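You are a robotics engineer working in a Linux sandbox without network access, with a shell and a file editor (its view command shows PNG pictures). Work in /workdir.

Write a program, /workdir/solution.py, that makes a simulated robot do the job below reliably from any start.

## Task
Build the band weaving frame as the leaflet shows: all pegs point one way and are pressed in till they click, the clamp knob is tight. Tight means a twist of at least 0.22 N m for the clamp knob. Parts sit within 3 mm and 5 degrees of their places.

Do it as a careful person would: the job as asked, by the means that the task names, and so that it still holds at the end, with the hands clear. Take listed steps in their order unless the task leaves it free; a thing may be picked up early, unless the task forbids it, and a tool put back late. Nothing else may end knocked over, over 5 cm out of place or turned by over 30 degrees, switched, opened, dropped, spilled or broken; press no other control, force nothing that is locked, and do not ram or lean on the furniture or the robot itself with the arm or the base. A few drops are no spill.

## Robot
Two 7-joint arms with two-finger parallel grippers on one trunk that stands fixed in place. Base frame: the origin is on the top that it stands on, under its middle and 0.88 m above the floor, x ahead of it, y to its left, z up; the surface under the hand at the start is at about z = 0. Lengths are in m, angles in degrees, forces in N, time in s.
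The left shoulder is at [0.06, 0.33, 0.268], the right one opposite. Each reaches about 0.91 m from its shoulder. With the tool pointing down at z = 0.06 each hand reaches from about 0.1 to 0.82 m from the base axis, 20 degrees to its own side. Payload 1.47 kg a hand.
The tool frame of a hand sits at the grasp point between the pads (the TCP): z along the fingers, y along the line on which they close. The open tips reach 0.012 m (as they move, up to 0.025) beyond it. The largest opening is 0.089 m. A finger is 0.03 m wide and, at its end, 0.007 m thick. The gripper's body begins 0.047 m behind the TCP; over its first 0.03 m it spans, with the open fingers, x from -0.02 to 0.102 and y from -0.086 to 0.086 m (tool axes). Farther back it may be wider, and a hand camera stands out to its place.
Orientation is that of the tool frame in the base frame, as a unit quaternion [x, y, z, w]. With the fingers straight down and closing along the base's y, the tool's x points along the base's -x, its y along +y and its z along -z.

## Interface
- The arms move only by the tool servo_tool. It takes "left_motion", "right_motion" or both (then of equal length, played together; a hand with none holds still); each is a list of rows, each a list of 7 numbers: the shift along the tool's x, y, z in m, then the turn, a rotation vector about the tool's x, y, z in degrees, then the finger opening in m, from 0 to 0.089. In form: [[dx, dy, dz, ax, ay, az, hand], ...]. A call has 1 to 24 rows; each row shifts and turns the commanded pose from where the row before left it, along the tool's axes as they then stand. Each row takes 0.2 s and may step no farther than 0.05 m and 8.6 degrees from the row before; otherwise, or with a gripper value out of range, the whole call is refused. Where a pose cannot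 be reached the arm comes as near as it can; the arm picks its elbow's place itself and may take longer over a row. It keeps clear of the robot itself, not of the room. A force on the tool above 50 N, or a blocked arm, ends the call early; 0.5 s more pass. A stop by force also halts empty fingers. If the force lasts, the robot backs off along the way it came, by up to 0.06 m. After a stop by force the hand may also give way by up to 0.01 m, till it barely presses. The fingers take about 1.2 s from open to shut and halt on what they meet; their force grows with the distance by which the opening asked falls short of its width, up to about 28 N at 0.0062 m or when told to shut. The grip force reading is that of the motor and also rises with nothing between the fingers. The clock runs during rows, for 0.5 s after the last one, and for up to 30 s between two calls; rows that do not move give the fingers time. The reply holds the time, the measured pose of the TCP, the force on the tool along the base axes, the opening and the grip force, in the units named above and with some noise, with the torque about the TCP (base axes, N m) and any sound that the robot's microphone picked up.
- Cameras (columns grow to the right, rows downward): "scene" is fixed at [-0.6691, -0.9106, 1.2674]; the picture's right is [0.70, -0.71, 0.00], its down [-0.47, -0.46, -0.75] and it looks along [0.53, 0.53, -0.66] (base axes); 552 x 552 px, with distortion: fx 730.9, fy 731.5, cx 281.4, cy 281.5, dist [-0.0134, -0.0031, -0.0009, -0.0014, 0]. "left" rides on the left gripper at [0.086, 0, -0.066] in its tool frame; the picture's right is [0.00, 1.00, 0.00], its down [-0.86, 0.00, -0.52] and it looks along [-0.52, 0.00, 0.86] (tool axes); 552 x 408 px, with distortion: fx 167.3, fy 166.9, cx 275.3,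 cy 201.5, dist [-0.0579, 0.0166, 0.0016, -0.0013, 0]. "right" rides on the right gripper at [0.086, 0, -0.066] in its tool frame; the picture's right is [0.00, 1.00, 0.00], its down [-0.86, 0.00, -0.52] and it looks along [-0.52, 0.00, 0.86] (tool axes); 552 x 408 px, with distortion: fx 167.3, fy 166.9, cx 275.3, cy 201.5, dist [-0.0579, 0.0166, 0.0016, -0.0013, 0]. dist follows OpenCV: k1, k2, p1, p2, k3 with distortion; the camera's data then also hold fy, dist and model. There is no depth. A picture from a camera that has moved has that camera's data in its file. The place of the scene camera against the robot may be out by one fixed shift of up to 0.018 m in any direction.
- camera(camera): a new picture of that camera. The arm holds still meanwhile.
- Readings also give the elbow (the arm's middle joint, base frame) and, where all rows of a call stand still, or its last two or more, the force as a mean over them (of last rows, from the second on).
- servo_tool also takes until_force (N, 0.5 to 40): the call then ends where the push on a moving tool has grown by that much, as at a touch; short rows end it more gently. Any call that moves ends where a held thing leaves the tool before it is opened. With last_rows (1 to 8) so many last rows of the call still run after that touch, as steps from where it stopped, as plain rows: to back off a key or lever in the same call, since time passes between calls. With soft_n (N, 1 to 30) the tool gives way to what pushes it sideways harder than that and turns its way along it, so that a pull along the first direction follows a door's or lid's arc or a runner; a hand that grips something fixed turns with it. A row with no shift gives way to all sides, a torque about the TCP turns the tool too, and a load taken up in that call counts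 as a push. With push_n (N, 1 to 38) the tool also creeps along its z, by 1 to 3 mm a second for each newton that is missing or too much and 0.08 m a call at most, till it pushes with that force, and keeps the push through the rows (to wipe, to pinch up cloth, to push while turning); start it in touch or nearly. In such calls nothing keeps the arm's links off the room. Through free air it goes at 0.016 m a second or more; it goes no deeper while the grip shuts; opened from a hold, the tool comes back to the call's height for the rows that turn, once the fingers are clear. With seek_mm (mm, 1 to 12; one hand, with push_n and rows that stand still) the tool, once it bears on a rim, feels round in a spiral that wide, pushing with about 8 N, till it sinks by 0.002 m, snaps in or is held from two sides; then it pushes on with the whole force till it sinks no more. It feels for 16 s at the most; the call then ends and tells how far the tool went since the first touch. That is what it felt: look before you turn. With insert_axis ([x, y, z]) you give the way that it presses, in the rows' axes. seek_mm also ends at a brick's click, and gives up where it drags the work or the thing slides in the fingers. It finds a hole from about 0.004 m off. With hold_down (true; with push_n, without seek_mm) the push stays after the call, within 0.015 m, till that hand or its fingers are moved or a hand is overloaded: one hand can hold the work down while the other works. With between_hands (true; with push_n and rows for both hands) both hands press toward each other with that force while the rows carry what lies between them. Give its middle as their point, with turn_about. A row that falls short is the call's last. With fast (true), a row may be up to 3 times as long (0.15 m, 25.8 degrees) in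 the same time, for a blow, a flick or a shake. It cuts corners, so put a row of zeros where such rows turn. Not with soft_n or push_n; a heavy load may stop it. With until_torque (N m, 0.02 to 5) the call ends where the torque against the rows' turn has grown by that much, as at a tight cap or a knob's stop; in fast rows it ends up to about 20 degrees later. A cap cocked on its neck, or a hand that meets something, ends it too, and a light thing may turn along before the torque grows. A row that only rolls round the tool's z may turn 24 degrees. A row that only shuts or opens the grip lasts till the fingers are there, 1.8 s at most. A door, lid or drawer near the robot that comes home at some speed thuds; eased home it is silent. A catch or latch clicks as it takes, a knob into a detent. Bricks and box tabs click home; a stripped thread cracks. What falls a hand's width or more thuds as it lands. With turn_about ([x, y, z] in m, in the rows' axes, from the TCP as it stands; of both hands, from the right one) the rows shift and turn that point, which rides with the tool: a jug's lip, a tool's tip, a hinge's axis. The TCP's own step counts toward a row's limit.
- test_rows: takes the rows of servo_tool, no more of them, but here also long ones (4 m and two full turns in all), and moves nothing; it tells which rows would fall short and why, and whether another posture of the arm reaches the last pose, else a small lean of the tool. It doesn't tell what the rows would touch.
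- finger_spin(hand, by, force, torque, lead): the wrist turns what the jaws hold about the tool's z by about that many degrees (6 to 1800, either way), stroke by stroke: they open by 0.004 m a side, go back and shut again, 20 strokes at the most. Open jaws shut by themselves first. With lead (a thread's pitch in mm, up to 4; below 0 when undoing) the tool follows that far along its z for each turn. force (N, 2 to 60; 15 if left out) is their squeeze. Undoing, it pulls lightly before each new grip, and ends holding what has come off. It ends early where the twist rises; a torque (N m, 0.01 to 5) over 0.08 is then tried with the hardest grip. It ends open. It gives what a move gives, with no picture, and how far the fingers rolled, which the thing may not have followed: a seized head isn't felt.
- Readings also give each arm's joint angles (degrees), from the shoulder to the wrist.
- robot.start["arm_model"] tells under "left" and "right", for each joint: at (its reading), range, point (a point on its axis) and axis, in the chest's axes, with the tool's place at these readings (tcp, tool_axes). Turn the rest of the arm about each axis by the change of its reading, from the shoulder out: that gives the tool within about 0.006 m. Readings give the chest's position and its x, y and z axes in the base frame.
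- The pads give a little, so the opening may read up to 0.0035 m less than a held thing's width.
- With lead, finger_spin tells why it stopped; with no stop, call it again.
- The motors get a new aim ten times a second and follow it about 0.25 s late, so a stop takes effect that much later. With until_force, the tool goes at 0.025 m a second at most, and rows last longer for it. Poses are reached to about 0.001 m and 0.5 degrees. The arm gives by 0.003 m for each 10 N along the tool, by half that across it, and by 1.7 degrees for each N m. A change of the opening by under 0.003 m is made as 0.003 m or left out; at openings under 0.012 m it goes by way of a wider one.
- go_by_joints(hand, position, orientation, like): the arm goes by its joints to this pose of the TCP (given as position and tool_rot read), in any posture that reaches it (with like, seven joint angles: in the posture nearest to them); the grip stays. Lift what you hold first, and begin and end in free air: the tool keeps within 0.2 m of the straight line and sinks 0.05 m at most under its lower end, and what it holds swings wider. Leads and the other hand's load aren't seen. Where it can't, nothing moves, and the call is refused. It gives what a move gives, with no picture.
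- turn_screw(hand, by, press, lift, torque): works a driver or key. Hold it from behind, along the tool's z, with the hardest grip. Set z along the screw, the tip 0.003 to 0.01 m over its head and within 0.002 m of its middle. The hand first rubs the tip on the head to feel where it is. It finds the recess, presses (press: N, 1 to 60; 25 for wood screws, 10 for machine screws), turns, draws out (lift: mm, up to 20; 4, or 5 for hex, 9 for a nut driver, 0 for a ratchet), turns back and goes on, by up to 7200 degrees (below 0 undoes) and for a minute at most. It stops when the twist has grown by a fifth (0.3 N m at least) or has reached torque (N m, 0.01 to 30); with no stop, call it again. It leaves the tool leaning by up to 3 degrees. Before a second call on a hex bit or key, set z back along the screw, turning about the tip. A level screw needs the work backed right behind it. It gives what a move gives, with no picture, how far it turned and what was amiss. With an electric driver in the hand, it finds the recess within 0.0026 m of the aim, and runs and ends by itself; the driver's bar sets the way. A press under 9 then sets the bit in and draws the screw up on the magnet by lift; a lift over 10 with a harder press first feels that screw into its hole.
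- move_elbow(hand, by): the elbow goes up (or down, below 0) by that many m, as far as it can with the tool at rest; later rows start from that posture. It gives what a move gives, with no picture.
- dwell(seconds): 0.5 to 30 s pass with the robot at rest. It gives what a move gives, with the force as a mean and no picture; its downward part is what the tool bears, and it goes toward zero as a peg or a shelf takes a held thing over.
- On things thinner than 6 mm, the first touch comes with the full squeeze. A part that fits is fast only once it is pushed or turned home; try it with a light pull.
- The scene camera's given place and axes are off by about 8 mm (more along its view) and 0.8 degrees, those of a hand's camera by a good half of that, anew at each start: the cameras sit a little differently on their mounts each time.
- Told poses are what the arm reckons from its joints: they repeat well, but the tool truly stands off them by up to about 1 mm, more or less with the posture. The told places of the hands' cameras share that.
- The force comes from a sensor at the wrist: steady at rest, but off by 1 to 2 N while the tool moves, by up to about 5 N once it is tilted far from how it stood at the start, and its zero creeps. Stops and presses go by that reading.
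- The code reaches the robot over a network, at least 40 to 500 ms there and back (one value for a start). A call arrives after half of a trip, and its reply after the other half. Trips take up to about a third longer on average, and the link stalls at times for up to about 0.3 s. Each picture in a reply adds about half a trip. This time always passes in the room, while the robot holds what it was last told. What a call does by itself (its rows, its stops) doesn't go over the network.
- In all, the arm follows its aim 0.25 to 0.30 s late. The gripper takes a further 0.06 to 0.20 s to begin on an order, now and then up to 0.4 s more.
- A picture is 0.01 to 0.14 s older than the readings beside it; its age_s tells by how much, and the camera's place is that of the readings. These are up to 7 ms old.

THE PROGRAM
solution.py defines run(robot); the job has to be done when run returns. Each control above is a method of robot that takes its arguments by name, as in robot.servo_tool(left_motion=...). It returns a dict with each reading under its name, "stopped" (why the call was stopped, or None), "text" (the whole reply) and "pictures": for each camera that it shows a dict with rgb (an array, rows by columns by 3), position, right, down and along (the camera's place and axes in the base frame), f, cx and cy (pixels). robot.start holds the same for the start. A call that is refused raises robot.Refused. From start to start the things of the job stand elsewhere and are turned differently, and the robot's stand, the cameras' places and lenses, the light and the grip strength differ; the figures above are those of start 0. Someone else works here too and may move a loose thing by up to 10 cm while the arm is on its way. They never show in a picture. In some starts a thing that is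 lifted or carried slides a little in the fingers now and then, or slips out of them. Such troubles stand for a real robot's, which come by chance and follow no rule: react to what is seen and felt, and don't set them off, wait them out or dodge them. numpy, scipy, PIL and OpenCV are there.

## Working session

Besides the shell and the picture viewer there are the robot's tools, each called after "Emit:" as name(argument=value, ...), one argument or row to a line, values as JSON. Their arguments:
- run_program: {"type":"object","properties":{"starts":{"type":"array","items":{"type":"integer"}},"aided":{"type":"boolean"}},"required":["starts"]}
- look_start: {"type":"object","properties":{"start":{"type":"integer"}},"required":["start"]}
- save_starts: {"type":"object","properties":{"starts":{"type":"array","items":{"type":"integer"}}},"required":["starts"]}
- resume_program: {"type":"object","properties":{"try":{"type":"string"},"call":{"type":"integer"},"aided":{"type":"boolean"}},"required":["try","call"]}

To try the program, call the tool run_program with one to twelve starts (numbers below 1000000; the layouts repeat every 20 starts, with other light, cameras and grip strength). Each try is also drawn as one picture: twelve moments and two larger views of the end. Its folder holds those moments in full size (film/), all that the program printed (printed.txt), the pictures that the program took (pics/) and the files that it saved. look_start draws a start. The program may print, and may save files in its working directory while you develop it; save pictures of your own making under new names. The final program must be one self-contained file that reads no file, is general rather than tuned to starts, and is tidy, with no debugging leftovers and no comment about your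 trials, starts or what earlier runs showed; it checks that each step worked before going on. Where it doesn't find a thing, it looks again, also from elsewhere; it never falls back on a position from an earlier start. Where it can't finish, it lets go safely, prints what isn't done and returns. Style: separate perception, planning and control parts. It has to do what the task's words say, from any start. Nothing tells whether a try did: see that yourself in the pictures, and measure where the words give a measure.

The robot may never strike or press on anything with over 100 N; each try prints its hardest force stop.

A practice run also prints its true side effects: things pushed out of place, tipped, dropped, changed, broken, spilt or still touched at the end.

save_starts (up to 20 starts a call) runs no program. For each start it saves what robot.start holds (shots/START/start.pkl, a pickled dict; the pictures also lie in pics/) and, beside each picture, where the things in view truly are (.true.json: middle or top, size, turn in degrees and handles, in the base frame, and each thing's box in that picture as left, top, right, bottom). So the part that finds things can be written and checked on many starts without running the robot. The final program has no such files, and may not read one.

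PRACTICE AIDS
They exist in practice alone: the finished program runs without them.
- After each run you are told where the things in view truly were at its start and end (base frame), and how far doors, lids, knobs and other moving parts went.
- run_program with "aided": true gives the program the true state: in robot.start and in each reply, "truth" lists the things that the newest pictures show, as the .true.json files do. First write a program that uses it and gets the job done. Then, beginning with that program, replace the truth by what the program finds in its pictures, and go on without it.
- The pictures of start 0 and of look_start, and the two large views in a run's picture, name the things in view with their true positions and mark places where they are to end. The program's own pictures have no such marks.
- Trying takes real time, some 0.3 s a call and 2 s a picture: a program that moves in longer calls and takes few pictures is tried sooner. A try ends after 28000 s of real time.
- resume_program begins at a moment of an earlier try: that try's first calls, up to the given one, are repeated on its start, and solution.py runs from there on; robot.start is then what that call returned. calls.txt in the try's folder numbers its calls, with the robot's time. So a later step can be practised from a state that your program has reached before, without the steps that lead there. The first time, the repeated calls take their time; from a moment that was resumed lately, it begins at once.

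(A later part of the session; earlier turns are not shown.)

```bash
cd /workdir; cat src/30_body.py src/40_perception.py
```

```text
# ======================================================================================
# The robot's body: kinematics, and balls (x, y, z, radius) that enclose it
# ======================================================================================

HANDS = ('left', 'right')
WIDEST = 0.089

# A hand camera's place on its tool, and a line of sight that passes well clear of the fingers.
CAMERA_PLACE, CAMERA_SIGHT = np.array([0.086, 0, -0.066]), unit(np.array([-0.2, 0, 1.0]))

FOLDED = (0, 0, 0, 180, 0, 0, 0)
JOINT_MARGIN = np.array([8, 6, 8, 4, 16, 6, 6], float)

# Link number, then the ball about the right shoulder in the folded posture.
LINK_BALLS = np.array([
    (0, 0, 0, -.255, .064), (0, 0, 0, -.21, .052), (0, 0, 0, -.17, .052), (0, 0, 0, -.13, .052),
    (1, 0, 0, -.07, .055), (1, 0, 0, 0, .06), (1, 0, .04, 0, .056),
    (2, 0, .08, 0, .054), (2, 0, .075, .05, .052), (2, 0, .075, .1, .048), (2, 0, .02, .11, .054),
    (2, 0, 0, .16, .052),
    (3, 0, 0, .21, .05), (3, .025, 0, .255, .05), (3, .052, 0, .293, .054),
    (4, .052, -.06, .293, .052), (4, .1, -.06, .26, .05), (4, .12, -.025, .215, .05),
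    (4, .13, 0, .15, .048),
    (5, .13, 0, .1, .046), (5, .13, -.03, .05, .044), (5, .13, -.055, 0, .042),
    (5, .13, -.06, -.055, .044),
    (6, .13, 0, -.05, .048), (6, .168, 0, -.05, .045), (6, .206, 0, -.04, .044),
    (6, .206, 0, -.075, .042), (6, .206, 0, -.105, .041),
    (7, .206, 0, -.135, .041)])

# The stand between the arms.
STAND_BALLS = np.array(
    [(0, 0, .02, .062), (0.01, 0, .07, .05), (.05, 0, .09, .035)]
    + [(-.17 * s, 0, .11 + .61 * s, .04) for s in np.linspace(0, 1, 15)]
    + [(-.15, y, z, .12) for y in (-.05, .05) for z in (.78, .9)])

HOUSING_BALLS = np.vstack([
    np.c_[grid((-.015, 0, .015), spaced(-.04, .04, .016), (-.058, -.076)), np.full(36, .013)],
    np.c_[grid((-.015, .015), (-.03, 0, .03), (-.1, -.125)), np.full(12, .023)],
    [(-.044, y, z, .016) for y in (-.007, .007) for z in (-.09, -.108)],
    [(x, y, z, .012) for x, z in ((.097, -.074), (.102, -.084), (.082, -.084), (.086, -.092))
     for y in (-.006, .006)],
    [(.068, 0, -.101, .009), (.052, 0, -.112, .009), (0, .047, -.165, .012),
     (0, -.047, -.165, .012)]])


def finger_reach(width):
    """How far the finger tips lie beyond the TCP at this opening."""
    return 0.055 * np.sqrt(1 - (width / 0.11 - 0.164) ** 2) - 0.030


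def finger_balls(width):
    tip, pad = finger_reach(width), width / 2
    elbow = np.array([0.048 + 0.36 * width, -0.039 - 3.4 * width ** 2])
    root = np.array([pad + 0.018, tip - 0.05])
    one = [(x, pad + .0035, tip - z, .0037) for x in (-.011, -.004, .004, .011)
           for z in (.0037, .011)]
    one += [(x, pad + .0065, tip - z, .007) for x in (-.008, .008) for z in (.02, .03, .04)]
    one += [(x, *root, .011) for x in (-.006, .006)]
    one += [(0, *(root + (elbow - root) * share), .009) for share in (0.5, 1.0)]
    one += [(0, (elbow[0] + .045) / 2, (elbow[1] - .085) / 2, .01)]
    return np.vstack([one, np.array(one) * (1, -1, 1, 1)])


def gripper_boxes(width):
    """Boxes in the tool's frame that cover the gripper as its camera sees it."""
    tip, pad = finger_reach(width), width / 2
    one = np.array([((-.016, pad - .0005, tip - .025), (.016, pad + .011, tip + .001)),
                    ((-.016, pad - .0005, tip - .062), (.016, pad + .02, tip - .025)),
                    ((-.017, pad + .003, -.08), (.017, .06 + .36 * width, tip - .04))])
    return [((-.03, -.058, -.15), (.031, .058, -.046)), *one, *np.sort(one * (1, -1, 1), 1)]


class Chain:
    """One arm's kinematics, from the model that the robot tells; joints in degrees."""

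    def __init__(self, start, hand):
        model = start['arm_model'][hand]
        chest = np.array(start['chest axes']).T
        self.hand = hand
        self.low, self.high = np.array(model['range'], float).T
        self.zero = np.array(model['at'], float)
        self.points = np.array(model['point']) @ chest.T + start['chest position']
        self.axes = unit(np.array(model['axis']) @ chest.T)
        self.tool = shift(chest @ model['tcp'] + start['chest position'])
        self.tool[:3, :3] = Rotation.from_matrix(chest @ np.array(model['tool_axes']).T).as_matrix()
        self.shoulder = self.points[0]
        self.sense = np.sign(self.axes[0, 2])
        self.links = LINK_BALLS[:, 0].astype(int)
        at_zero = np.linalg.inv(self.frames(FOLDED)[0])[self.links]
        centres = LINK_BALLS[:, 1:4] * (1, self.sense, 1) + self.shoulder
        self.centres = np.einsum('nij,nj->ni', at_zero[:, :3, :3], centres) + at_zero[:, :3, 3]
        self.radii = LINK_BALLS[:, 4]

    def frames(self, joints):
        """How each link (0 is the foot) has moved from the told posture."""
        angles = np.radians(np.atleast_2d(joints) - self.zero)[..., None, None]
        cross = np.cross(np.eye(3), self.axes[:, None])
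        steps = np.tile(np.eye(4), angles.shape[:2] + (1, 1))
        steps[..., :3, :3] += np.sin(angles) * cross + (1 - np.cos(angles)) * (cross @ cross)
        steps[..., :3, 3] = self.points - np.einsum('njab,jb->nja', steps[..., :3, :3], self.points)
        frames = [np.broadcast_to(np.eye(4), steps[:, 0].shape)]
        for joint in range(7):
            frames.append(frames[-1] @ steps[:, joint])
        return np.stack(frames, 1)

    def pose(self, joints):
        return self.frames(joints)[0, 7] @ self.tool

    def body(self, joints):
        """The middles of the link balls and the tool's pose, for each posture."""
        frames = self.frames(joints)
        own = frames[:, self.links]
        centres = np.einsum('nkij,kj->nki', own[..., :3, :3], self.centres) + own[..., :3, 3]
        return centres, frames[:, 7] @ self.tool

    def jacobian(self, frames):
        """How the tool shifts and turns with each joint; a radian of its turn counts as 0.3 m."""
        axes = np.einsum('njab,jb->nja', frames[:, :7, :3, :3], self.axes)
        points = np.einsum('njab,jb->nja', frames[:, :7, :3, :3], self.points) + frames[:, :7, :3, 3]
        return np.concatenate([np.cross(axes, (frames[:, 7] @ self.tool)[:, None, :3, 3] - points), 0.3 * axes], 2)

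    def agility(self, joints):
        """Near zero in postures from which the tool can hardly move some way."""
        return np.linalg.svd(self.jacobian(self.frames(joints)), compute_uv=False)[:, -1]

    def solve(self, poses, joints, settle=True):
        """Joints for each pose from its seed, and whether they reach it.

        With settle, the elbow also drifts up over the line from the shoulder to the wrist.
        """
        joints = np.array(joints, float)
        low, high = self.low + JOINT_MARGIN, self.high - JOINT_MARGIN
        error = np.ones(len(joints))
        busy = np.arange(len(joints))
        for step in range(45):
            q, goal = joints[busy], poses[busy]
            frames = self.frames(q)
            tool = frames[:, 7] @ self.tool
            twist = Rotation.from_matrix(goal[:, :3, :3] @ tool[:, :3, :3].transpose(0, 2, 1)).as_rotvec()
            miss = np.hstack([goal[:, :3, 3] - tool[:, :3, 3], 0.3 * twist])
            error[busy] = abs(miss).max(1)
            jacobian, drift = self.jacobian(frames), np.zeros_like(q)
            if settle and step < 20:
                drift[:, 2] = -0.3 * np.radians(q[:, 2])
            for _ in range(2):
                rest = miss - np.einsum('nja,nj->na', jacobian, drift)
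                normal = jacobian.transpose(0, 2, 1) @ jacobian + 3e-4 * np.eye(6)
                move = drift + (jacobian @ np.linalg.solve(normal, rest[..., None]))[..., 0]
                free = ~(((q <= low) & (move < 0)) | ((q >= high) & (move > 0)))
                jacobian, drift = jacobian * free[..., None], drift * free
            move /= np.maximum(1, abs(move).max(1, keepdims=True) / 0.4)
            joints[busy] = np.clip(q + np.degrees(move), low, high)
            if not settle or step >= 20:
                busy = busy[error[busy] > 1e-4]
            if not len(busy):
                break
        return joints, error < 5e-4

    def seeds(self, pose):
        """Postures to start from: the elbow up, the wrist bent either way."""
        wrist = apply(pose, (0, 0, -0.247)) - self.shoulder
        first = self.sense * heading_of(wrist)
        return [(first, -10, 0, 125, fifth, sixth, last)
                for fifth, sixth in ((0, 65), (70, 70), (-70, 70), (150, -50), (-150, -50))
                for last in (-110, 0, 110)]


# ======================================================================================
# Perception: parts are proposed by their colours and placed by their edges
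# ======================================================================================

# Redness, blueness and lightness against the table's colour, in logs: mean and spread.
COLOURS = {
    'table': ((.02, 0, -.05), (.085, .035, .4)),
    'red wood': ((.81, -.27, -.5), (.08, .08, .38)),
    'pale wood': ((.54, -.26, 0), (.05, .055, .3)),
    'dark wood': ((.58, -.1, -.8), (.07, .055, .28)),
    'brass': ((.58, -.48, -.4), (.09, .13, .35)),
    'black': ((.39, .04, -1.1), (.045, .04, .28)),
    'grey': ((.35, .03, -.25), (.045, .035, .17)),
    'paper': ((.41, -.01, .15), (.04, .04, .2))}
EDGE_STEP = 0.07
SURE = 0.68
GLEAMING = 0.55  # Brass that mirrors the room counts as this much brass.
TALLEST = 0.29
FLOORS = (0.0, TRAY_TOP, PLATE_TOP, RAIL_TOP, RAIL_TOP + BLOCK_HEIGHT)

# How far a thing may be from where it is thought to be: m along and degrees about x, y, z.
ON_ITS_FLOOR = (.01, .01, .0005, .1, .1, 8)
ANYHOW = (.01, .01, .008, 8, 8, 8)
IN_THE_FINGERS = (.004, .001, .004, .6, 5, .6)
SLID_DOWN = (.0004, .001, .004, .6, 3, .6)
IN_ITS_MORTISE = (.0003, .0003, .001, 0.7, 0.7, 0.4)
ON_ITS_SEAT = (.003, .003, .003, 2, 2, 2)
BETWEEN_THE_ARMS = (.0012, .0012, .0012, .2, .2, .2)
MOUNT_PLAY = (.005, .005, .005, .6, .6, .6)


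@dataclass(eq=False)
class Mount:
    """How a camera truly sits, against its told place."""
    offset: np.ndarray


class View:
    """A hand camera's picture, and how far it sees before the robot is in the way."""

    def __init__(self, picture, mount, limb, limbs):
        self.mount = mount
        self.told = shift(picture['position'])
        self.told[:3, :3] = Rotation.from_matrix(
            np.array([picture['right'], picture['down'], picture['along']]).T).as_matrix()
        self.focal = np.array([picture['f'], picture['fy']])
        self.centre = np.array([picture['cx'], picture['cy']])
        self.distortion = np.array(picture['dist'], float)
        rgb = np.asarray(picture['rgb'], np.float32)
        self.size = np.array(rgb.shape[1::-1])
        self.light = np.log(rgb + 25)
        pixels = np.moveaxis(np.indices(rgb[::2, ::2, 0].shape)[::-1], 0, -1) * 2.0
        plane = cv2.undistortPoints(((pixels - self.centre) / self.focal).reshape(-1, 1, 2), np.eye(3), self.distortion)
        self.rays = unit(np.dstack([plane.reshape(pixels.shape), np.ones(pixels.shape[:2])])).astype(np.float32)
        self.depth = self.robot_depth(limb, limbs)
        self.colours = self.classify(rgb)

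    @property
    def pose(self):
        return self.told @ self.mount.offset

    @property
    def eye(self):
        return place_of(self.pose)

    def robot_depth(self, limb, limbs):
        rays, depth = self.rays, np.full(self.rays.shape[:2], 9.0)
        in_tool = inverse(limb.pose) @ self.pose
        for low, high in gripper_boxes(limb.width):
            enter, leave = box_passage(in_tool[:3, 3], rays @ in_tool[:3, :3].T, np.array(low), np.array(high))
            depth = np.where((0 < enter) & (enter < leave), np.minimum(depth, enter), depth)
        balls = np.vstack([STAND_BALLS] + [other.balls()[:len(LINK_BALLS) if other is limb else None]
                                           for other in limbs.values()])
        for centre, radius in zip(apply(inverse(self.pose), balls[:, :3]), balls[:, 3]):
            along = rays @ centre
            hit = (along > radius) & (centre @ centre - along ** 2 < radius ** 2)
            depth[hit] = np.minimum(depth[hit], along[hit] - radius / 2)
        depth = cv2.erode(depth, np.ones((2, 2)))
        return cv2.resize(depth, tuple(self.size), interpolation=cv2.INTER_NEAREST).astype(np.float32)

    def classify(self, rgb):
        """For each colour, how surely each pixel shows it, from 0 to 255."""
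        red, green, blue = np.log(cv2.GaussianBlur(rgb, (0, 0), 0.7) + 12).transpose(2, 0, 1)
        traits = np.stack([red - green, blue - green, (red + green + blue) / 3], -1)
        table = (traits[..., 0] < -0.2) & (abs(traits[..., 1] + 0.05) < 0.2) & (self.depth > 1)
        traits -= np.median(traits[table], 0) if table.sum() > 300 else (-0.39, -0.08, 5.0)
        likely = {name: np.exp(-0.5 * (((traits - mean) / spread) ** 2).sum(-1))
                  for name, (mean, spread) in COLOURS.items()}
        rivals = 0.25 * sum(likely.values()) + 0.005
        return {name: (255 * value / (0.75 * value + rivals)).astype(np.uint8) for name, value in likely.items()}

    def project(self, points):
        """Pixels of points in the room; those far outside the picture stay outside it."""
        local = apply(inverse(self.pose), points)
        x, y = (local[..., axis] / np.maximum(local[..., 2], 1e-4) for axis in (0, 1))
        square = np.minimum(x * x + y * y, 6.0)
        k1, k2, p1, p2, k3 = self.distortion
        scale = 1 + square * (k1 + square * (k2 + square * k3))
        bent = np.where(square < 6.0, 1.0, 0.0)
        return np.stack([x * scale + bent * (2 * p1 * x * y + p2 * (square + 2 * x * x)),
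                         y * scale + bent * (2 * p2 * x * y + p1 * (square + 2 * y * y))], -1) * self.focal + self.centre

    def read(self, image, pixels):
        """An image's values at pixels, zero outside it."""
        return ndimage.map_coordinates(image, [pixels[..., 1], pixels[..., 0]], np.float32, order=1)

    def shows(self, colour, pixels):
        return self.read(self.colours[colour], pixels) / 255

    def sees(self, points, things=(), own=None):
        """The points' pixels, and which of them neither the robot nor a thing hides."""
        pixels, eye = self.project(points), self.eye
        seen = self.read(self.depth, pixels) > np.linalg.norm(points - eye, axis=-1)
        for thing in things:
            if seen.any() and passes_near(thing, points[seen], eye):
                back = inverse(thing.pose)
                seen[seen] = ~thing.shape.hides(apply(back, points[seen]), apply(back, eye),
                                                -0.0004 if thing is own else -0.0008)
        return pixels, seen

    def find_edges(self, thing, things, reach):
        """For the thing's edge points that show: the points, the pixels of the steps in colour
        found within reach, the normals there and whether a step was found."""
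        edges = thing.shape.edges_from(apply(inverse(thing.pose), self.eye))
        points = apply(thing.pose, edges[:, :3])
< truncated lines 294-405 >
... agreement that bears a thing out; other things may well hide some of a large one."""
    return 0.8 * SURE if shape.large else SURE


def best_views(views, thing, count):
    """Those views that show a thing best: whole, near and from above."""
    inner = apply(thing.pose, thing.shape.inner)
    worth = [view.sees(inner)[1].mean() ** 3 * unit(view.eye - thing.middle)[2] / np.linalg.norm(view.eye - thing.middle)
             for view in views]
    return [views[k] for k in np.argsort(worth)[::-1][:count] if worth[k] > 0]


def floor_under(x, y, things):
    """The height of the tray, the base or the block on its rail at a spot, else that of the table."""
    tops = [0.0]
    for thing in things:
        boxes = {TRAY: 1, BASE: 2, BLOCK: int(thing.carrier is not None)}.get(thing.shape, 0)
        spot = apply(inverse(thing.pose), (x, y, 0))[:2]
        tops += [thing.pose[2, 3] + high[2] for low, high in thing.shape.boxes[:boxes]
                 if box_distance(spot, low[:2], high[:2]) < 0]
    return max(tops)


def proposals(shape, views, things, window, count):
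    """Poses within a window, clear of the things, at which the shape's colours fit the pictures."""
    cell = float(np.clip(shape.size / 45, 0.002, 0.006))
    border = int(shape.size / 2 / cell) + 8
    xs, ys = (np.arange(low - border * cell, high + border * cell, cell) for low, high in np.reshape(window, (2, 2)))
    plane = np.stack(np.meshgrid(xs, ys, [0.0], indexing='ij'), -1)[:, :, 0]
    layers = {}

    def layer(colour, height):
        level = round(height / (2 * cell))
        if (colour, level) not in layers:
            points, total, weights = plane + UP * level * 2 * cell, 0, 1e-6
            for view in views:
                pixels, seen = view.sees(points)
                away = view.eye - points
                weight = seen * (away[..., 2] / (away ** 2).sum(-1)) ** 4
                total, weights = total + weight * view.shows(colour, pixels), weights + weight
            layers[colour, level] = (total / weights).astype(np.float32)
        return layers[colour, level]

    floors = FLOORS[:1 if shape.large else None if shape in DISCS else 3]
    peaks = []
    for rest, floor in product(shape.rests, floors):
        pose = shape.lying(rest, 0, 0, 0, floor)
        half = abs(apply(pose, shape.corners)).max(0) + 2.5 * cell
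        halo = outline([(x * half[0], y * half[1], floor + 0.005) for x, y in SQUARE])[::2, :3]
        if shape is LEAFLET:
            halo = apply(pose, (shape.edges[:, :3] - shape.middle) * 1.12 + shape.middle)
        marks = [(colour, apply(pose, points), 1 / len(shape.skin)) for colour, points in shape.skin]
        marks.append((shape.skin[0][0], halo, -0.8))
        for yaw in shape.yaws(rest, 15 if shape in DISCS else 6):
            score = np.zeros((len(xs) - 2 * border, len(ys) - 2 * border), np.float32)
            for colour, points, weight in marks:
                for x, y, z in apply(turn('z', yaw), points):
                    i, j = border + round(x / cell), border + round(y / cell)
                    score += weight / len(points) * layer(colour, z)[i:i + score.shape[0], j:j + score.shape[1]]
            tops = np.argwhere((score == cv2.dilate(score, np.ones((9, 9)))) & (score > 0.25))
            peaks += [(score[i, j], xs[i + border], ys[j + border], yaw, rest, floor) for i, j in tops]
    poses = []
    for _, x, y, yaw, rest, floor in sorted(peaks, key=lambda peak: -peak[0])[:3000]:
        pose = shape.lying(rest, x, y, yaw, floor if len(floors) == 1 else floor_under(x, y, things))
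        if all(np.linalg.norm(apply(pose, shape.middle) - apply(other, shape.middle)) > 8 * cell
               or angle_between(pose, other) > 30 for other in poses) and not overlaps(Thing(shape, pose), things):
            poses.append(pose)
            if len(poses) == count:
                break
    return poses


def likely_poses(shape, things):
    """Where the tray keeps a part of that shape, and where the frame takes it."""
    seats = {TRAY: {BLOCK: [shift(BLOCK_REST)], WASHER: [shift(WASHER_STAND)], KNOB: [shift(KNOB_REST)],
                    **dict.fromkeys(PEGS, [shift(cradle) for cradle in CRADLES])},
             BASE: {BLOCK: [BLOCK_SEAT], WASHER: [WASHER_SEAT], KNOB: [shift(0, 0, THREAD) @ KNOB_SEAT],
                    **{POSTS[name]: [seat] for name, seat in POST_SEAT.items()}},
             **{POSTS[name]: dict.fromkeys(PEGS, [peg_seat(height) for height in HOLES[name]]) for name in POSTS}}
    return [thing.pose @ seat for thing in things for seat in seats.get(thing.shape, {}).get(shape, [])]


def overlaps(thing, others):
    """Whether much of a thing would lie within one of the others."""
    inner = apply(thing.pose, thing.shape.inner)
    return any(np.mean(other.shape.distance(apply(inverse(other.pose), inner)) < 0) > 0.25 for other in others
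               if np.linalg.norm(other.middle - thing.middle) < (other.shape.size + thing.shape.size) / 2)


def lookalikes(thing):
    """Things that would show much the same outline: it turned over or end for end, or the other post."""
    shape = thing.shape
    if shape not in (*POSTS.values(), *PEGS):
        return []
    turns = [np.eye(4)] + [turn(axis, 180) for axis in ('z' if shape in PEGS else 'xyz')]
    return [Thing(other, thing.pose @ shift(shape.middle + UP * along) @ half_turn @ shift(-other.middle))
            for other in ([shape] if shape in PEGS else POSTS.values()) for half_turn in turns
            for along in {other.middle[2] - shape.middle[2], shape.middle[2] - other.middle[2]}]


def belying_spots(post, views, things):
    """How many spots down the middle of a post's wide faces show wood for a hole, or a hole for wood."""
    heights = spaced(0.008, post.shape.high[2] - 0.008, 0.004)
    from_hole = abs(heights[:, None] - HOLES[post.shape.name]).min(1)
    count = 0.0
    for view, (side, apart) in product(views, ((-1, from_hole), (1, np.inf))):
        if side * unit(view.eye - post.middle) @ post.pose[:3, 1] > 0.4:
            pixels, seen = view.sees(apply(post.pose, grid([0], [side * POST_FACE], heights)), things)
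            light = view.read(view.light[..., 0], pixels)
            dark = light < np.median(light[seen]) - 0.45 if seen.any() else seen
            count += (seen & np.where(dark, apart > 0.009, apart < 0.003)).sum()
    return count


def identify(thing, views, things):
    """The thing, or a lookalike of it that the pictures bear out better."""
    others = [other for other in things if other is not thing]
    best, most = thing, -np.inf
    for rival in [thing] + lookalikes(thing):
        if rival is not thing:
            fit(views, others + [rival], [play_of(rival, ON_ITS_FLOOR)], (3, 1.5))
        weight = evidence(rival, views, others).weight
        if rival.shape in POSTS.values():
            weight -= 3 * belying_spots(rival, views, others)
        if weight > most + 2:
            best, most = rival, weight
    return best


def as_it_fell(thing, last):
    """A found thing's pose; a post that hides its holes is taken to point the way that it last did."""
    if thing.shape in POSTS.values() and thing.pose[2, 1] > 0.7 and thing.pose[:3, 2] @ last[:3, 2] < 0:
        return thing.pose @ shift(thing.shape.middle) @ turn('y', 180) @ shift(-thing.shape.middle)
    return thing.pose


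def settle(thing, views, things):
    """Fits a loose thing as it rests, or lying clearly otherwise if the pictures bear that out far better."""
    others = [other for other in things if other is not thing]
    large = thing.shape.large
    fit(views, others + [thing], [play_of(thing, ON_ITS_FLOOR)], (9, 7, 5, 4, 3, 2, 1.5)[0 if large else 2:])
    seen = evidence(thing, views, others)
    if not large and seen.agreement > 0.25:
        free = Thing(thing.shape, thing.pose)
        fit(views, others + [free], [play_of(free, ANYHOW)])
        freely = evidence(free, views, others)
        otherwise = free.pose[2, :3] @ thing.pose[2, :3] < np.cos(np.radians(4)) or abs(free.middle - thing.middle)[2] > 0.008
        if (otherwise and freely.closeness / max(freely.sought, 1) > seen.closeness / max(seen.sought, 1) + 0.1
                and apply(free.pose, thing.shape.edges[:, :3])[:, 2].min() > -0.004):
            thing.put(free.pose)
            return freely
    return seen


def has_moved(thing, views, things):
    """Whether views that show a loose thing's place well speak against its being there."""
    seen = evidence(thing, views, things)
    if seen.sought < 16 or seen.share > 0.75 or np.linalg.norm(thing.middle - views[0].eye) > 0.3:
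        return False
    was = thing.pose
    with thing.supposed_at(was):
        fit(views, things, [play_of(thing, ON_ITS_FLOOR)])
        seen = evidence(thing, views, things)
        return seen.share < 0.85 and seen.agreement < 0.3 or gap_between(thing.pose, was) > 0.008


def best_fitting(shape, poses, views, things, view_count=3):
    """Fits the shape from each pose; gives the thing that the pictures bear out best, if any."""
    fitted = []
    for pose in poses:
        thing = Thing(shape, pose)
        near = best_views(views, thing, view_count)
        if near:
            seen = settle(thing, near, things)
            if seen.agreement > 0.8 * sure_of(shape) and not overlaps(thing, things):
                fitted.append((seen.weight, thing, near))
    tried = []
    for _, thing, near in sorted(fitted, key=lambda entry: -entry[0]):
        if not overlaps(thing, tried):
            thing = identify(thing, near, things)
            if thing.shape is shape and evidence(thing, near, things).agreement > sure_of(shape):
                return thing
            tried.append(thing)
    return None


def search(shape, views, things, window, view_count=3):
    """A thing of that shape within the window (x0, x1, y0, y1), other than the known things."""
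    return best_fitting(shape, proposals(shape, views, things, window, 8 if shape.large else 20),
                        views, things, view_count)


class Clutter:
    """How high unknown things reach over the table, from where the pictures show it bare.

    Near the robot, and where the arms stood, nothing is taken to be higher than TALLEST.
    Farther out, what is unseen or tall may go on up to the ceiling.
    """
    CELL = 0.008
    ORIGIN = np.array([-0.1, -0.88, 0.0])
    SIZE = (105, 221, int((TALLEST + 0.115) / CELL))

    def __init__(self, limbs):
        self.points = self.ORIGIN + self.CELL * np.moveaxis(np.indices(self.SIZE), 0, -1)
        x, y = self.points[:, :, 0, 0], self.points[:, :, 0, 1]
        self.near = (x < 0.36) | ((abs(y) < 0.46) & (x < 0.66))
        for limb in limbs.values():
            self.near |= np.hypot(x - limb.pose[0, 3], y - limb.pose[1, 3]) < 0.19
        self.heights = np.full(self.SIZE[:2], TALLEST)
        self.distance = None

    def carve(self, views, things):
        """Takes the heights anew: no higher than the lines of sight allow and the outlines need."""
        self.heights = np.full(self.SIZE[:2], TALLEST)
        sights = [(view, *self.sight_floors(view, things)) for view in views]
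        for view, floors, _ in sights:
            doubtful = self.points[..., 2] < self.heights[..., None]
            points = self.points[doubtful]
            pixels, seen = view.sees(points)
            free = np.zeros(self.SIZE, bool)
            free[doubtful] = seen & (points[:, 2] >= ndimage.map_coordinates(
                floors, pixels.T[::-1] / 2, order=0, cval=np.inf))
            self.heights = np.minimum(self.heights, np.where(free, self.points[..., 2], TALLEST).min(-1))
        self.heights[self.heights <= self.CELL] = 0
        for thing in things:
            self.heights[self.footprint(thing)] = 0
        roof = cv2.dilate(self.heights, np.ones((3, 3)))
        blobs, count = ndimage.label(roof)
        needed = np.zeros(count + 1)
        for view, _, strange in sights:
            rays = view.rays[strange] @ view.pose[:3, :3].T
            rays, levels = rays[rays[:, 2] < -0.35], self.points[0, 0, :, 2]
            along = view.eye[:2] + (rays[:, :2] / rays[:, 2:])[:, None] * (levels - view.eye[2])[:, None]
            i, j = np.clip(np.round((along - self.ORIGIN[:2]) / self.CELL), 0, np.subtract(self.SIZE[:2], 1)
                           ).astype(int).transpose(2, 0, 1)
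            inside = levels < roof[i, j]
            first = inside.argmax(1)
            met = blobs[i, j][np.arange(len(rays)), first] * inside.any(1)
            for blob in np.unique(met):
                needed[blob] = max(needed[blob], np.percentile(levels[first[met == blob]], 97))
        needed[blobs[self.heights == TALLEST]] = TALLEST
        self.heights = np.minimum(self.heights, needed[blobs] + 0.018)
        self.distance = None

    @staticmethod
    def sight_floors(view, things):
        """The height down to which each pixel's line of sight is free, and the pixels that
        show neither the table nor a known thing nor the robot."""
        bare = cv2.morphologyEx((view.colours['table'] > 76).astype(np.uint8), cv2.MORPH_CLOSE, np.ones((3, 3)))
        bare = cv2.erode(bare, np.ones((2, 2)))[::2, ::2] > 0
        floors, strange = np.where(bare, 0, np.inf), ~bare & (view.depth[::2, ::2] > 1)
        for thing in things:
            local = inverse(thing.pose) @ view.pose
            alike = sum(view.colours[colour][::2, ::2] / 255 for colour, _ in thing.shape.skin) > 0.5
            for low, high in thing.shape.solids[:3]:
                enter, leave = box_passage(local[:3, 3], view.rays @ local[:3, :3].T, low - 0.003, high + 0.003)
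                met = (0 < enter) & (enter < leave)
                strange &= ~met
                height = view.eye[2] + enter * (view.rays @ view.pose[2, :3])
                floors = np.where(met & alike & ~bare, np.where(floors < 1, np.maximum(floors, height), height), floors)
        return floors, strange

    def footprint(self, thing):
        """The cells under and right beside a thing."""
        cells = np.round((apply(thing.pose, thing.shape.corners) - self.ORIGIN) / self.CELL).astype(np.int32)
        cover = np.zeros(self.SIZE[:2], np.uint8)
        cv2.fillConvexPoly(cover, cv2.convexHull(cells[:, [1, 0]].copy()), 1)
        return cv2.dilate(cover, np.ones((3, 3))) > 0

    def gap(self, points):
        """The distance of points from the clutter, below zero inside it."""
        if self.distance is None:
            heights = np.where(~self.near & (self.heights > 0.1), np.inf, self.heights)
            solid = self.points[..., 2] < heights[..., None]
            self.distance = self.CELL * np.where(solid, 0.5 - ndimage.distance_transform_edt(solid),
                                                 ndimage.distance_transform_edt(~solid) - 0.5)
        cells = np.moveaxis((points - self.ORIGIN) / self.CELL, -1, 0)
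        return ndimage.map_coordinates(self.distance, cells, order=1, mode='nearest')
```

```bash
cd /workdir; sed -n 122,250p src/40_perception.py
```

```text
    def find_edges(self, thing, things, reach):
        """For the thing's edge points that show: the points, the pixels of the steps in colour
        found within reach, the normals there and whether a step was found."""
        edges = thing.shape.edges_from(apply(inverse(thing.pose), self.eye))
        points = apply(thing.pose, edges[:, :3])
        pixels, seen = self.sees(points, things, thing)
        seen &= (np.minimum(pixels, self.size - pixels) > reach + 3).all(1)
        edges, points, pixels = edges[seen], points[seen], pixels[seen]
        along = unit(self.project(apply(thing.pose, edges[:, :3] + 1e-4 * edges[:, 3:])) - pixels)
        normals = along[:, ::-1] * (1, -1)
        steps = np.arange(-reach - 1, reach + 1.01, 0.5)
        scan = pixels[:, None] + steps[:, None] * normals[:, None]
        profile = np.stack([sum(self.read(self.light[..., channel], scan + side * along[:, None])
                                for side in (-1, 0, 1)) / 3 for channel in range(3)], -1)
        slope = np.linalg.norm(profile[:, 2:] - profile[:, :-2], axis=-1)
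        before, here, after = slope[:, :-2], slope[:, 1:-1], slope[:, 2:]
        clear = self.read(self.depth, scan[:, 2:-2]) > np.linalg.norm(points - self.eye, axis=1)[:, None]
        peaks = here * ((here >= before) & (here > after) & (here > EDGE_STEP) & clear)
        best = np.arange(len(pixels)), (np.sqrt(peaks) * np.exp(-0.5 * (steps[2:-2] / reach) ** 2)).argmax(1)
        offset = steps[2:-2][best[1]] + 0.25 * (before - after)[best] / np.minimum(
            (before - 2 * here + after)[best], -1e-9)
        return edges[:, :3], pixels + offset[:, None] * normals, normals, peaks[best] > 0


def passes_near(thing, points, eye):
    enter, leave = ball_passage(points - thing.middle, eye - points, thing.shape.size / 2)
    return (np.maximum(enter, 0) < np.minimum(leave, 1)).any()


def play_of(thing, spread):
    """A thing's freedom in a fit: about its middle if it is loose, else about its seat."""
    return thing, shift(thing.middle) if thing.carrier is None else thing.pose, spread


def play_in_hand(thing):
    """A held thing's freedom, and the slides in the fingers to try a fit from. A disc is too small to
    be placed along the line of sight, so it is taken to have slid downward, if at all."""
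    tool = thing.carrier.pose
    if thing.shape in DISCS:
        frame, spread = flat(*thing.middle, heading_of(tool[:3, 1]) - 90), SLID_DOWN
        slides = product([0], (0, -0.004, -0.008), range(-60, 61, 12))
    else:
        frame, spread = tool, IN_THE_FINGERS
        slides = product((-0.008, 0, 0.008), (0, 0.008), range(-30, 31, 10))
    return (thing, frame, spread), [frame @ shift(x, 0, z) @ turn('y', tilt) @ inverse(frame) for x, z, tilt in slides]


def fit(views, things, plays, reaches=(6, 4, 3, 2, 1.5)):
    """Moves the plays' things, and camera mounts among them, till their edges meet the pictures'."""
    spread = np.concatenate([np.r_[play[:3], np.radians(play[3:])] for _, _, play in plays])
    moved = np.zeros(len(spread))
    shown = [thing for thing in things if any(thing.rides_on(target) for target, _, _ in plays)]
    for reach in reaches:
        found = [(view, thing, *view.find_edges(thing, things, reach)) for view in views for thing in shown]
        for _ in range(3):
            normal, pull = np.diag(spread ** -2.0), -moved / spread ** 2
            for view, thing, local, pixels, normals, good in found:
                points = apply(thing.pose, local[good])
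                nudged = view.project(points + np.vstack([np.zeros(3), 1e-5 * np.eye(3)])[:, None])
                miss, *others = ((nudged - pixels[good]) * normals[good]).sum(-1)
                slope = (np.array(others) - miss).T / 1e-5
                jacobian = np.zeros((len(points), len(spread)))
                for k, (target, frame, _) in enumerate(plays):
                    if target is view.mount or thing.rides_on(target):
                        sign, frame = (-1, view.pose) if target is view.mount else (1, frame)
                        jacobian[:, 6 * k:6 * k + 6] = sign * np.hstack(
                            [slope @ frame[:3, :3], np.cross(points - frame[:3, 3], slope) @ frame[:3, :3]])
                weighted = jacobian.T / (1 + (miss / (reach / 4)) ** 2) / max(1.0, reach / 3) ** 2
                normal += weighted @ jacobian
                pull -= weighted @ miss
            step = np.linalg.solve(normal, pull)
            moved += step
            for (target, frame, _), part in zip(plays, step.reshape(-1, 6)):
                change = shift(part[:3]) @ spin(part[3:])
                if isinstance(target, Mount):
                    target.offset = target.offset @ change
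                else:
                    target.put(frame @ change @ inverse(frame) @ target.pose, target.carrier)


@dataclass
class Evidence:
    """How many of a thing's edge points were looked for and found, how closely they lie in sum,
    and how its colours agree."""
    sought: int
    found: int
    closeness: float
    colour: float

    @property
    def share(self):
        return self.found / max(self.sought, 8)

    @property
    def agreement(self):
        return self.share * min(1.0, 0.2 + self.colour)

    @property
    def weight(self):
        return (2 * self.closeness - self.sought) * self.colour


def evidence(thing, views, things):
    misses, colours = [], []
    others = [other for other in things if other is not thing]
    for view in views:
        local, found, normals, good = view.find_edges(thing, others + [thing], 1.5)
        misses.extend(np.where(good, ((view.project(apply(thing.pose, local)) - found) * normals).sum(1), np.inf))
        for colour, points in thing.shape.skin:
            pixels, seen = view.sees(apply(thing.pose, points), others)
            colours.extend(view.shows(colour, pixels[seen]))
    colour = max(float(np.mean(colours)) if colours else 0.0, GLEAMING * (thing.shape is WASHER))
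    return Evidence(len(misses), int(np.isfinite(misses).sum()), float(np.exp(-0.4 * np.square(misses)).sum()), colour)


def sure_of(shape):
    """The agreement that bears a thing out; other things may well hide some of a large one."""
    return 0.8 * SURE if shape.large else SURE


def best_views(views, thing, count):
    """Those views that show a thing best: whole, near and from above."""
    inner = apply(thing.pose, thing.shape.inner)
    worth = [view.sees(inner)[1].mean() ** 3 * unit(view.eye - thing.middle)[2] / np.linalg.norm(view.eye - thing.middle)
             for view in views]
    return [views[k] for k in np.argsort(worth)[::-1][:count] if worth[k] > 0]
```

```bash
cd /workdir; cat src/50_planning.py
```

```text
# ======================================================================================
# Planning
# ======================================================================================

TRAVEL_GAP, WIDE_MARGIN, BETWEEN_LINKS = 0.014, 0.022, 0.02
LEAST_AGILITY = 0.032
REST = np.array([-62.0, -30, 0, 118, 0, 92, 0])
JOINT_WEIGHT = np.array([1, 1, 0.7, 0.8, 0.5, 0.5, 0.3])


@dataclass(eq=False)
class Limb:
    """What the planner knows of an arm; what it holds rides on it. Its trail lists the postures
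    that it has lately come through."""
    chain: Chain
    joints: np.ndarray
    width: float
    pose: np.ndarray
    trail: list = field(default_factory=list)

    @property
    def hand(self):
        return self.chain.hand

    def balls(self):
        centres, tool = self.chain.body(self.joints)
        hand = np.vstack([HOUSING_BALLS, finger_balls(self.width)])
        return np.vstack([np.c_[centres[0], self.chain.radii],
                          np.c_[apply(tool[0], hand[:, :3]), hand[:, 3]]])


class Room:
    """All that stands in the way: things, the clutter about them, and the robot.

    Postures at which an arm has had trouble are shunned from then on.
    """

    def __init__(self, limbs):
        self.limbs = limbs
        self.things, self.lost = [], []
        self.shunned = {limb: np.empty((0, 7)) for limb in limbs.values()}
        self.clutter = Clutter(limbs)

    def of_shape(self, shape):
        return [thing for thing in self.things if thing.shape is shape]

    def lose(self, thing):
        """Takes a thing off the list, and keeps in mind where it was last."""
        thing.put(thing.pose)
        self.things.remove(thing)
        self.lost.append(thing)

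    def shun(self, course):
        if course is not None:
            self.shunned[course.limb] = np.vstack([self.shunned[course.limb], course.joints[-1]])

    def other(self, limb):
        return next(other for other in self.limbs.values() if other is not limb)

    def standing(self):
        return [thing for thing in self.things if not isinstance(thing.carrier, Limb)]

    def held_by(self, limb):
        return next((thing for thing in self.things if thing.carrier is limb), None)

    def load_of(self, limb):
        held = self.held_by(limb)
        return None if held is None else load_balls(held.shape, inverse(held.offset))

    def gap(self, centres, radii, things, floor=True):
        """The least gap from each set of balls to the table, the clutter and the things."""
        gaps = np.minimum(centres[..., 2] if floor else 1.0, self.clutter.gap(centres)) - radii
        radii = np.broadcast_to(radii, gaps.shape)
        for thing in things:
            local = apply(inverse(thing.pose), centres)
            near = box_distance(local, thing.shape.low, thing.shape.high) - radii < 0.04
            if near.any():
                gaps[near] = np.minimum(gaps[near], thing.shape.distance(local[near]) - radii[near])
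        return np.minimum(gaps.min(-1), 0.04)

    def hand_gap(self, tools, width, load=None, touched=(), without=()):
        """The gap around a hand at these poses; its fingers may meet the touched things."""
        things = [thing for thing in self.standing() if thing not in without]
        others = [thing for thing in things if thing not in touched]
        sets = [(HOUSING_BALLS + (0, 0, 0, 0.002), things), (finger_balls(width), others)]
        if load is not None:
            sets.append((load, others))
        return np.min([self.gap(spread(tools, balls), balls[:, 3], among) for balls, among in sets], 0)

    def arm_gap(self, limb, joints, width, load=None, without=(), partner=None):
        """The gap around an arm's links, and from its hand and load to the robot; partner gives
        the other arm's balls, if it is not to stay as it is."""
        centres, tools = limb.chain.body(joints)
        links, radii = limb.chain.links, limb.chain.radii
        things = [thing for thing in self.standing() if thing not in without]
        gaps = self.gap(centres[:, links > 2], radii[links > 2] + 0.004, things)
        hand = np.vstack([HOUSING_BALLS[::3], HOUSING_BALLS[48:], finger_balls(width)[::2]]
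                         + ([] if load is None else [load]))
        hand_centres = spread(tools, hand)
        partner = self.other(limb).balls() if partner is None else partner
        fixed, limbs = np.vstack([STAND_BALLS, partner]), partner[partner[:, 3] >= radii.min()]
        moving = np.concatenate([centres[:, links > 1], hand_centres], 1)
        pairs = [(moving, np.r_[radii[links > 1], hand[:, 3]], fixed[None, :, :3], fixed[:, 3] + 0.004),
                 (centres[:, links > 1], radii[links > 1], limbs[None, :, :3], limbs[:, 3] + BETWEEN_LINKS),
                 (centres[:, links > 4], radii[links > 4] - 0.012, centres[:, links < 3], radii[links < 3]),
                 (hand_centres, hand[:, 3], centres[:, links < 6], radii[links < 6])]
        for a, a_radii, b, b_radii in pairs:
            square = (a * a).sum(-1)[:, :, None] + (b * b).sum(-1)[:, None] - 2 * a @ b.transpose(0, 2, 1)
            apart = np.sqrt(np.maximum(square, 0)) - a_radii[:, None] - b_radii
            gaps = np.minimum(gaps, apart.min((1, 2)))
        return gaps


def spread(tools, balls):
    return np.einsum('nij,kj->nki', tools[:, :3, :3], balls[:, :3]) + tools[:, None, :3, 3]


def load_balls(shape, grip):
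    """A held part's balls in the tool's frame; grip is the tool's pose in the part's."""
    return np.c_[apply(inverse(grip), shape.balls[:, :3]), shape.balls[:, 3]]


@dataclass(eq=False)
class Course:
    """A hand's straight way from a hover pose in free air to its work, the last pose."""
    poses: list
    width: float
    cost: float = 0.0
    load: np.ndarray = None
    thing: Thing = None
    grip: object = None
    twin: np.ndarray = None
    seat: object = None
    limb: Limb = None
    joints: np.ndarray = None

    def tool_at(self, out):
        """The tool's pose that has the held thing so far out of its seat, as both are known now."""
        return shift(self.seat.outward * out) @ self.seat.pose @ self.twin @ inverse(self.thing.offset)

    @property
    def out(self):
        return (place_of(self.limb.pose) - place_of(self.tool_at(0))) @ self.seat.outward

    def swept(self):
        """The arm's balls at its work and just before."""
        return np.vstack([replace_posture(self.limb, joints, self.width).balls() for joints in self.joints[[1, -1]]])


def replace_posture(limb, joints, width):
    return Limb(limb.chain, np.array(joints, float), width, limb.chain.pose(joints))


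def posture_cost(chain, joints):
    """Higher near the joints' ends, at full stretch, with the elbow aside and with the wrist bent back."""
    slack = np.minimum(joints - chain.low, chain.high - joints) - JOINT_MARGIN
    cramped = np.maximum(0, 1 - slack / (25, 25, 25, 8, 25, 15, 20)) ** 2
    stiff = np.maximum(0, 2.5 - 2 * chain.agility(joints.reshape(-1, 7)) / LEAST_AGILITY).reshape(joints.shape[:-1])
    return (0.6 * cramped.sum(-1) + 0.8 * stiff + 0.3 * (joints[..., 2] / 60) ** 2 + 0.1 * (joints[..., 4] / 90) ** 2
            + 0.7 * np.clip((20 - joints[..., 5]) / 20, 0, 1))


def workable(room, limb, courses, touched=(), without=(), partner=None):
    """Those of the courses that the arm can follow clear of everything, cheapest first."""
    chain, kept = limb.chain, []
    for course in courses:
        poses = np.array(course.poses)
        span = np.linalg.norm(poses[:, :3, 3] - 0.247 * poses[:, :3, 2] - chain.shoulder, axis=1)
        if span.max() > 0.73 or span.min() < 0.12:
            continue
        if room.hand_gap(poses, course.width, course.load, touched, without).min() < 0:
            continue
        hovers = np.array([shift(0, 0, rise) @ poses[0] for rise in np.arange(0, 0.17, 0.02)])
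        gaps = room.hand_gap(hovers, course.width, course.load, (), without)
        first = int(np.argmax(gaps >= TRAVEL_GAP))
        if gaps[first] >= TRAVEL_GAP and gaps[:first + 1].min() > 0:
            kept.append(replace(course, poses=[hovers[first], *course.poses]))
    if not kept:
        return []
    seeds = np.array([chain.seeds(course.poses[-1]) for course in kept])
    owner = np.repeat(np.arange(len(kept)), seeds.shape[1])
    poses = np.array([course.poses for course in kept])
    joints, reached = chain.solve(poses[owner, -1], seeds.reshape(-1, 7))
    _, distinct = np.unique(np.c_[owner, np.round(joints / 20)][reached], axis=0, return_index=True)
    owner, track = owner[reached][distinct], joints[reached][distinct][:, None]
    for k in range(poses.shape[1] - 2, -1, -1):
        if len(owner):
            joints, reached = chain.solve(poses[owner, k], track[:, 0], settle=False)
            reached &= abs(joints - track[:, 0]).max(1) < 45
            owner, track = owner[reached], np.concatenate([joints[:, None], track], 1)[reached]
    found = []
    for index in np.unique(owner):
        course, tracks = kept[index], track[owner == index]
        gaps = room.arm_gap(limb, tracks.reshape(-1, 7), course.width, course.load, without, partner)
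        gaps = gaps.reshape(len(tracks), -1)
        costs = posture_cost(chain, tracks).max(1) + 1.2 * np.maximum(0, 1 - gaps.min(1) / 0.03) ** 1.5
        costs += 0.8 * (abs(tracks[:, -1:] - room.shunned[limb]).max(2) < 12).sum(1)
        costs[(gaps.min(1) < 0.003) | (gaps[:, 0] < 0.008)] = np.inf
        if np.isfinite(costs.min()):
            found.append(replace(course, limb=limb, joints=tracks[costs.argmin()],
                                 cost=course.cost + costs.min()))
    return sorted(found, key=lambda course: course.cost)


def spans(a, b):
    """The lengths of the ways from each of the postures a to each of b."""
    return np.linalg.norm((a[:, None] - b) * JOINT_WEIGHT, axis=2)


class Pathfinder:
    """Finds postures that lead an arm to a goal, keeping a wide margin where there is room for one."""

    def __init__(self, room, limb, goal, rng, barred=()):
        self.room, self.limb, self.rng, self.barred = room, limb, rng, barred
        self.load, self.margin = room.load_of(limb), WIDE_MARGIN
        self.ends = np.array([limb.joints, goal])
        self.end_gaps = self.gaps(self.ends)
        self.agility = min(LEAST_AGILITY, 0.8 * limb.chain.agility(self.ends).min())

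    def gaps(self, joints):
        room, limb = self.room, self.limb
        tools = limb.chain.frames(joints)[:, 7] @ limb.chain.tool
        return np.min([0.6 - tools[:, 2, 3], 0.15 - tools[:, 2, 2], room.hand_gap(tools, limb.width, self.load),
                       room.arm_gap(limb, joints, limb.width, self.load)], 0)

    def clear(self, joints):
        """Which postures keep the margin, or near the ends as much of it as the ends allow."""
        away = abs(joints[:, None] - self.ends).max(2)
        fine = self.gaps(joints) >= np.minimum(self.margin, (self.end_gaps - 0.004 + 0.0005 * away).min(1))
        if self.load is not None:
            fine &= self.limb.chain.agility(joints) > self.agility
        for posture in self.barred:
            fine &= abs(joints - posture).max(1) > 5
        return fine

    def passable(self, a, b):
        steps = np.linspace(a, b, int(np.linalg.norm((b - a) * JOINT_WEIGHT) / 1.5) + 3)
        return self.clear(steps[::5]).all() and self.clear(steps).all()

    def allowed(self, joints):
        return np.clip(joints, self.limb.chain.low + JOINT_MARGIN, self.limb.chain.high - JOINT_MARGIN)

    def through(self, nodes):
        """The shortest way by some of these postures, checking stretches as they are needed."""
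        nodes = np.vstack([self.ends, nodes[self.clear(nodes)]])
        lengths, proven = spans(nodes, nodes) + 10, set()
        for _ in range(150):
            _, before = dijkstra(lengths, indices=1, return_predecessors=True)
            if before[0] < 0:
                break
            way = [0]
            while way[-1] != 1:
                way.append(before[way[-1]])
            for a, b in zip(way, way[1:]):
                if (a, b) not in proven and not self.passable(nodes[a], nodes[b]):
                    lengths[a, b] = lengths[b, a] = 0
                    break
                proven.add((a, b))
            else:
                return list(nodes[way[1:]])
        return None

    def sprout(self, tree, hints):
        """Adds branches to a tree of ways: toward the hints, and anywhere from where it is thin."""
        tips = np.array([way[-1] for way in tree])
        thin = (spans(tips, tips) < 20).sum(1) ** -2.0
        stems = np.r_[spans(hints, tips).argmin(1), self.rng.choice(len(tips), 24, p=thin / thin.sum())]
        aims = np.vstack([hints, self.allowed(tips[stems[len(hints):]] + self.rng.normal(size=(24, 7)) * 15)])
        shares = np.arange(1, 16) * 1.5 / np.linalg.norm((aims - tips[stems]) * JOINT_WEIGHT + 1e-6, axis=1)[:, None]
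        steps = tips[stems, None] + np.minimum(shares, 1)[..., None] * (aims - tips[stems])[:, None]
        reached = self.clear(steps.reshape(-1, 7)).reshape(shares.shape).cumprod(1).sum(1)
        tree += [tree[stem] + [line[count - 1]] for stem, line, count in zip(stems, steps, reached)
                 if count > 1 and spans(line[[count - 1]], tips).min() > 2]

    def through_narrows(self, known, rounds):
        """A way where two trees meet that grow from the ends."""
        trees, tried = ([[self.ends[0]]], [[self.ends[1]]]), set()
        for _ in range(rounds):
            for tree, rival in (trees, trees[::-1]):
                hints = np.vstack([known, [way[-1] for way in rival]])
                self.sprout(tree, hints[self.rng.permutation(len(hints))[:8]])
            apart = spans(*(np.array([way[-1] for way in tree]) for tree in trees))
            pairs = [(a, apart[a].argmin()) for a in np.argsort(apart.min(1))]
            for a, b in [pair for pair in pairs if pair not in tried][:5]:
                tried.add((a, b))
                if self.passable(trees[0][a][-1], trees[1][b][-1]):
                    return self.straightened(trees[0][a] + trees[1][b][::-1])
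        return None

    def straightened(self, way):
        kept = [0]
        while kept[-1] < len(way) - 1:
            kept.append(next(k for k in range(len(way) - 1, kept[-1], -1)
                             if k == kept[-1] + 1 or self.passable(way[kept[-1]], way[k])))
        return [way[k] for k in kept[1:]]

    def find(self):
        chain, ends = self.limb.chain, self.ends
        if self.passable(*ends):
            return [ends[1]]
        rises = (0.05, 0.1, 0.16, 0.24)
        raised, reached = chain.solve(np.array([shift(0, 0, rise) @ chain.pose(end) for end in ends for rise in rises]),
                                      np.repeat(ends, len(rises), 0), settle=False)
        known, way = np.vstack([raised[reached], REST, *self.limb.trail]), None
        for scatter, count in ((0, 0), (12, 50), (25, 100)):
            nodes = ends[0] + self.rng.uniform(size=(count, 1)) * (ends[1] - ends[0])
            nodes += (self.rng.normal(size=(count, 7)) + (0, -0.5, 0, -0.5, 0, 0.5, 0)) * scatter
            way = way or self.through(np.vstack([known, self.allowed(nodes)]))
        for margin, rounds in ((0.016, 20), (0.009, 45)):
            if way is None:
                self.margin = margin
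                way = self.through(known) or self.through_narrows(known, rounds)
        if way is None:
            raise NoWay(f'the {self.limb.hand} arm finds no clear way')
        return way


def way_out(room, limb):
    """The end of the straight move that best takes a hand from its work into free air."""
    load, back = room.load_of(limb), -limb.pose[:3, 2]
    if room.hand_gap(limb.pose[None], limb.width, load)[0] >= TRAVEL_GAP - 0.002:
        return None
    ways = [UP, back, UP + back, back * (1, 1, 0), *ring(UP * 0.6, UP, 1.0, 8)[:, :3]]
    lengths = np.arange(0, 0.17, 0.008)
    best, least = None, np.inf
    for rank, way in enumerate(unit(np.array(ways))):
        poses = np.array([shift(way * length) @ limb.pose for length in lengths])
        joints, reached = limb.chain.solve(poses, np.tile(limb.joints, (len(poses), 1)), settle=False)
        hand = room.hand_gap(poses, limb.width, load)
        gaps = np.array([hand, room.arm_gap(limb, joints, limb.width, load)])
        closer = np.maximum(0, np.minimum(gaps[:, :1], 0.005) - gaps).max(0)
        costs = (lengths + 0.004 * rank + 40 * np.maximum.accumulate(closer)
                 + 15 * np.maximum(0, TRAVEL_GAP + 0.004 - hand) + np.cumsum(~reached))
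        if costs[1:].min() < least:
            best, least = poses[1 + costs[1:].argmin()], costs[1:].min()
    return best
```

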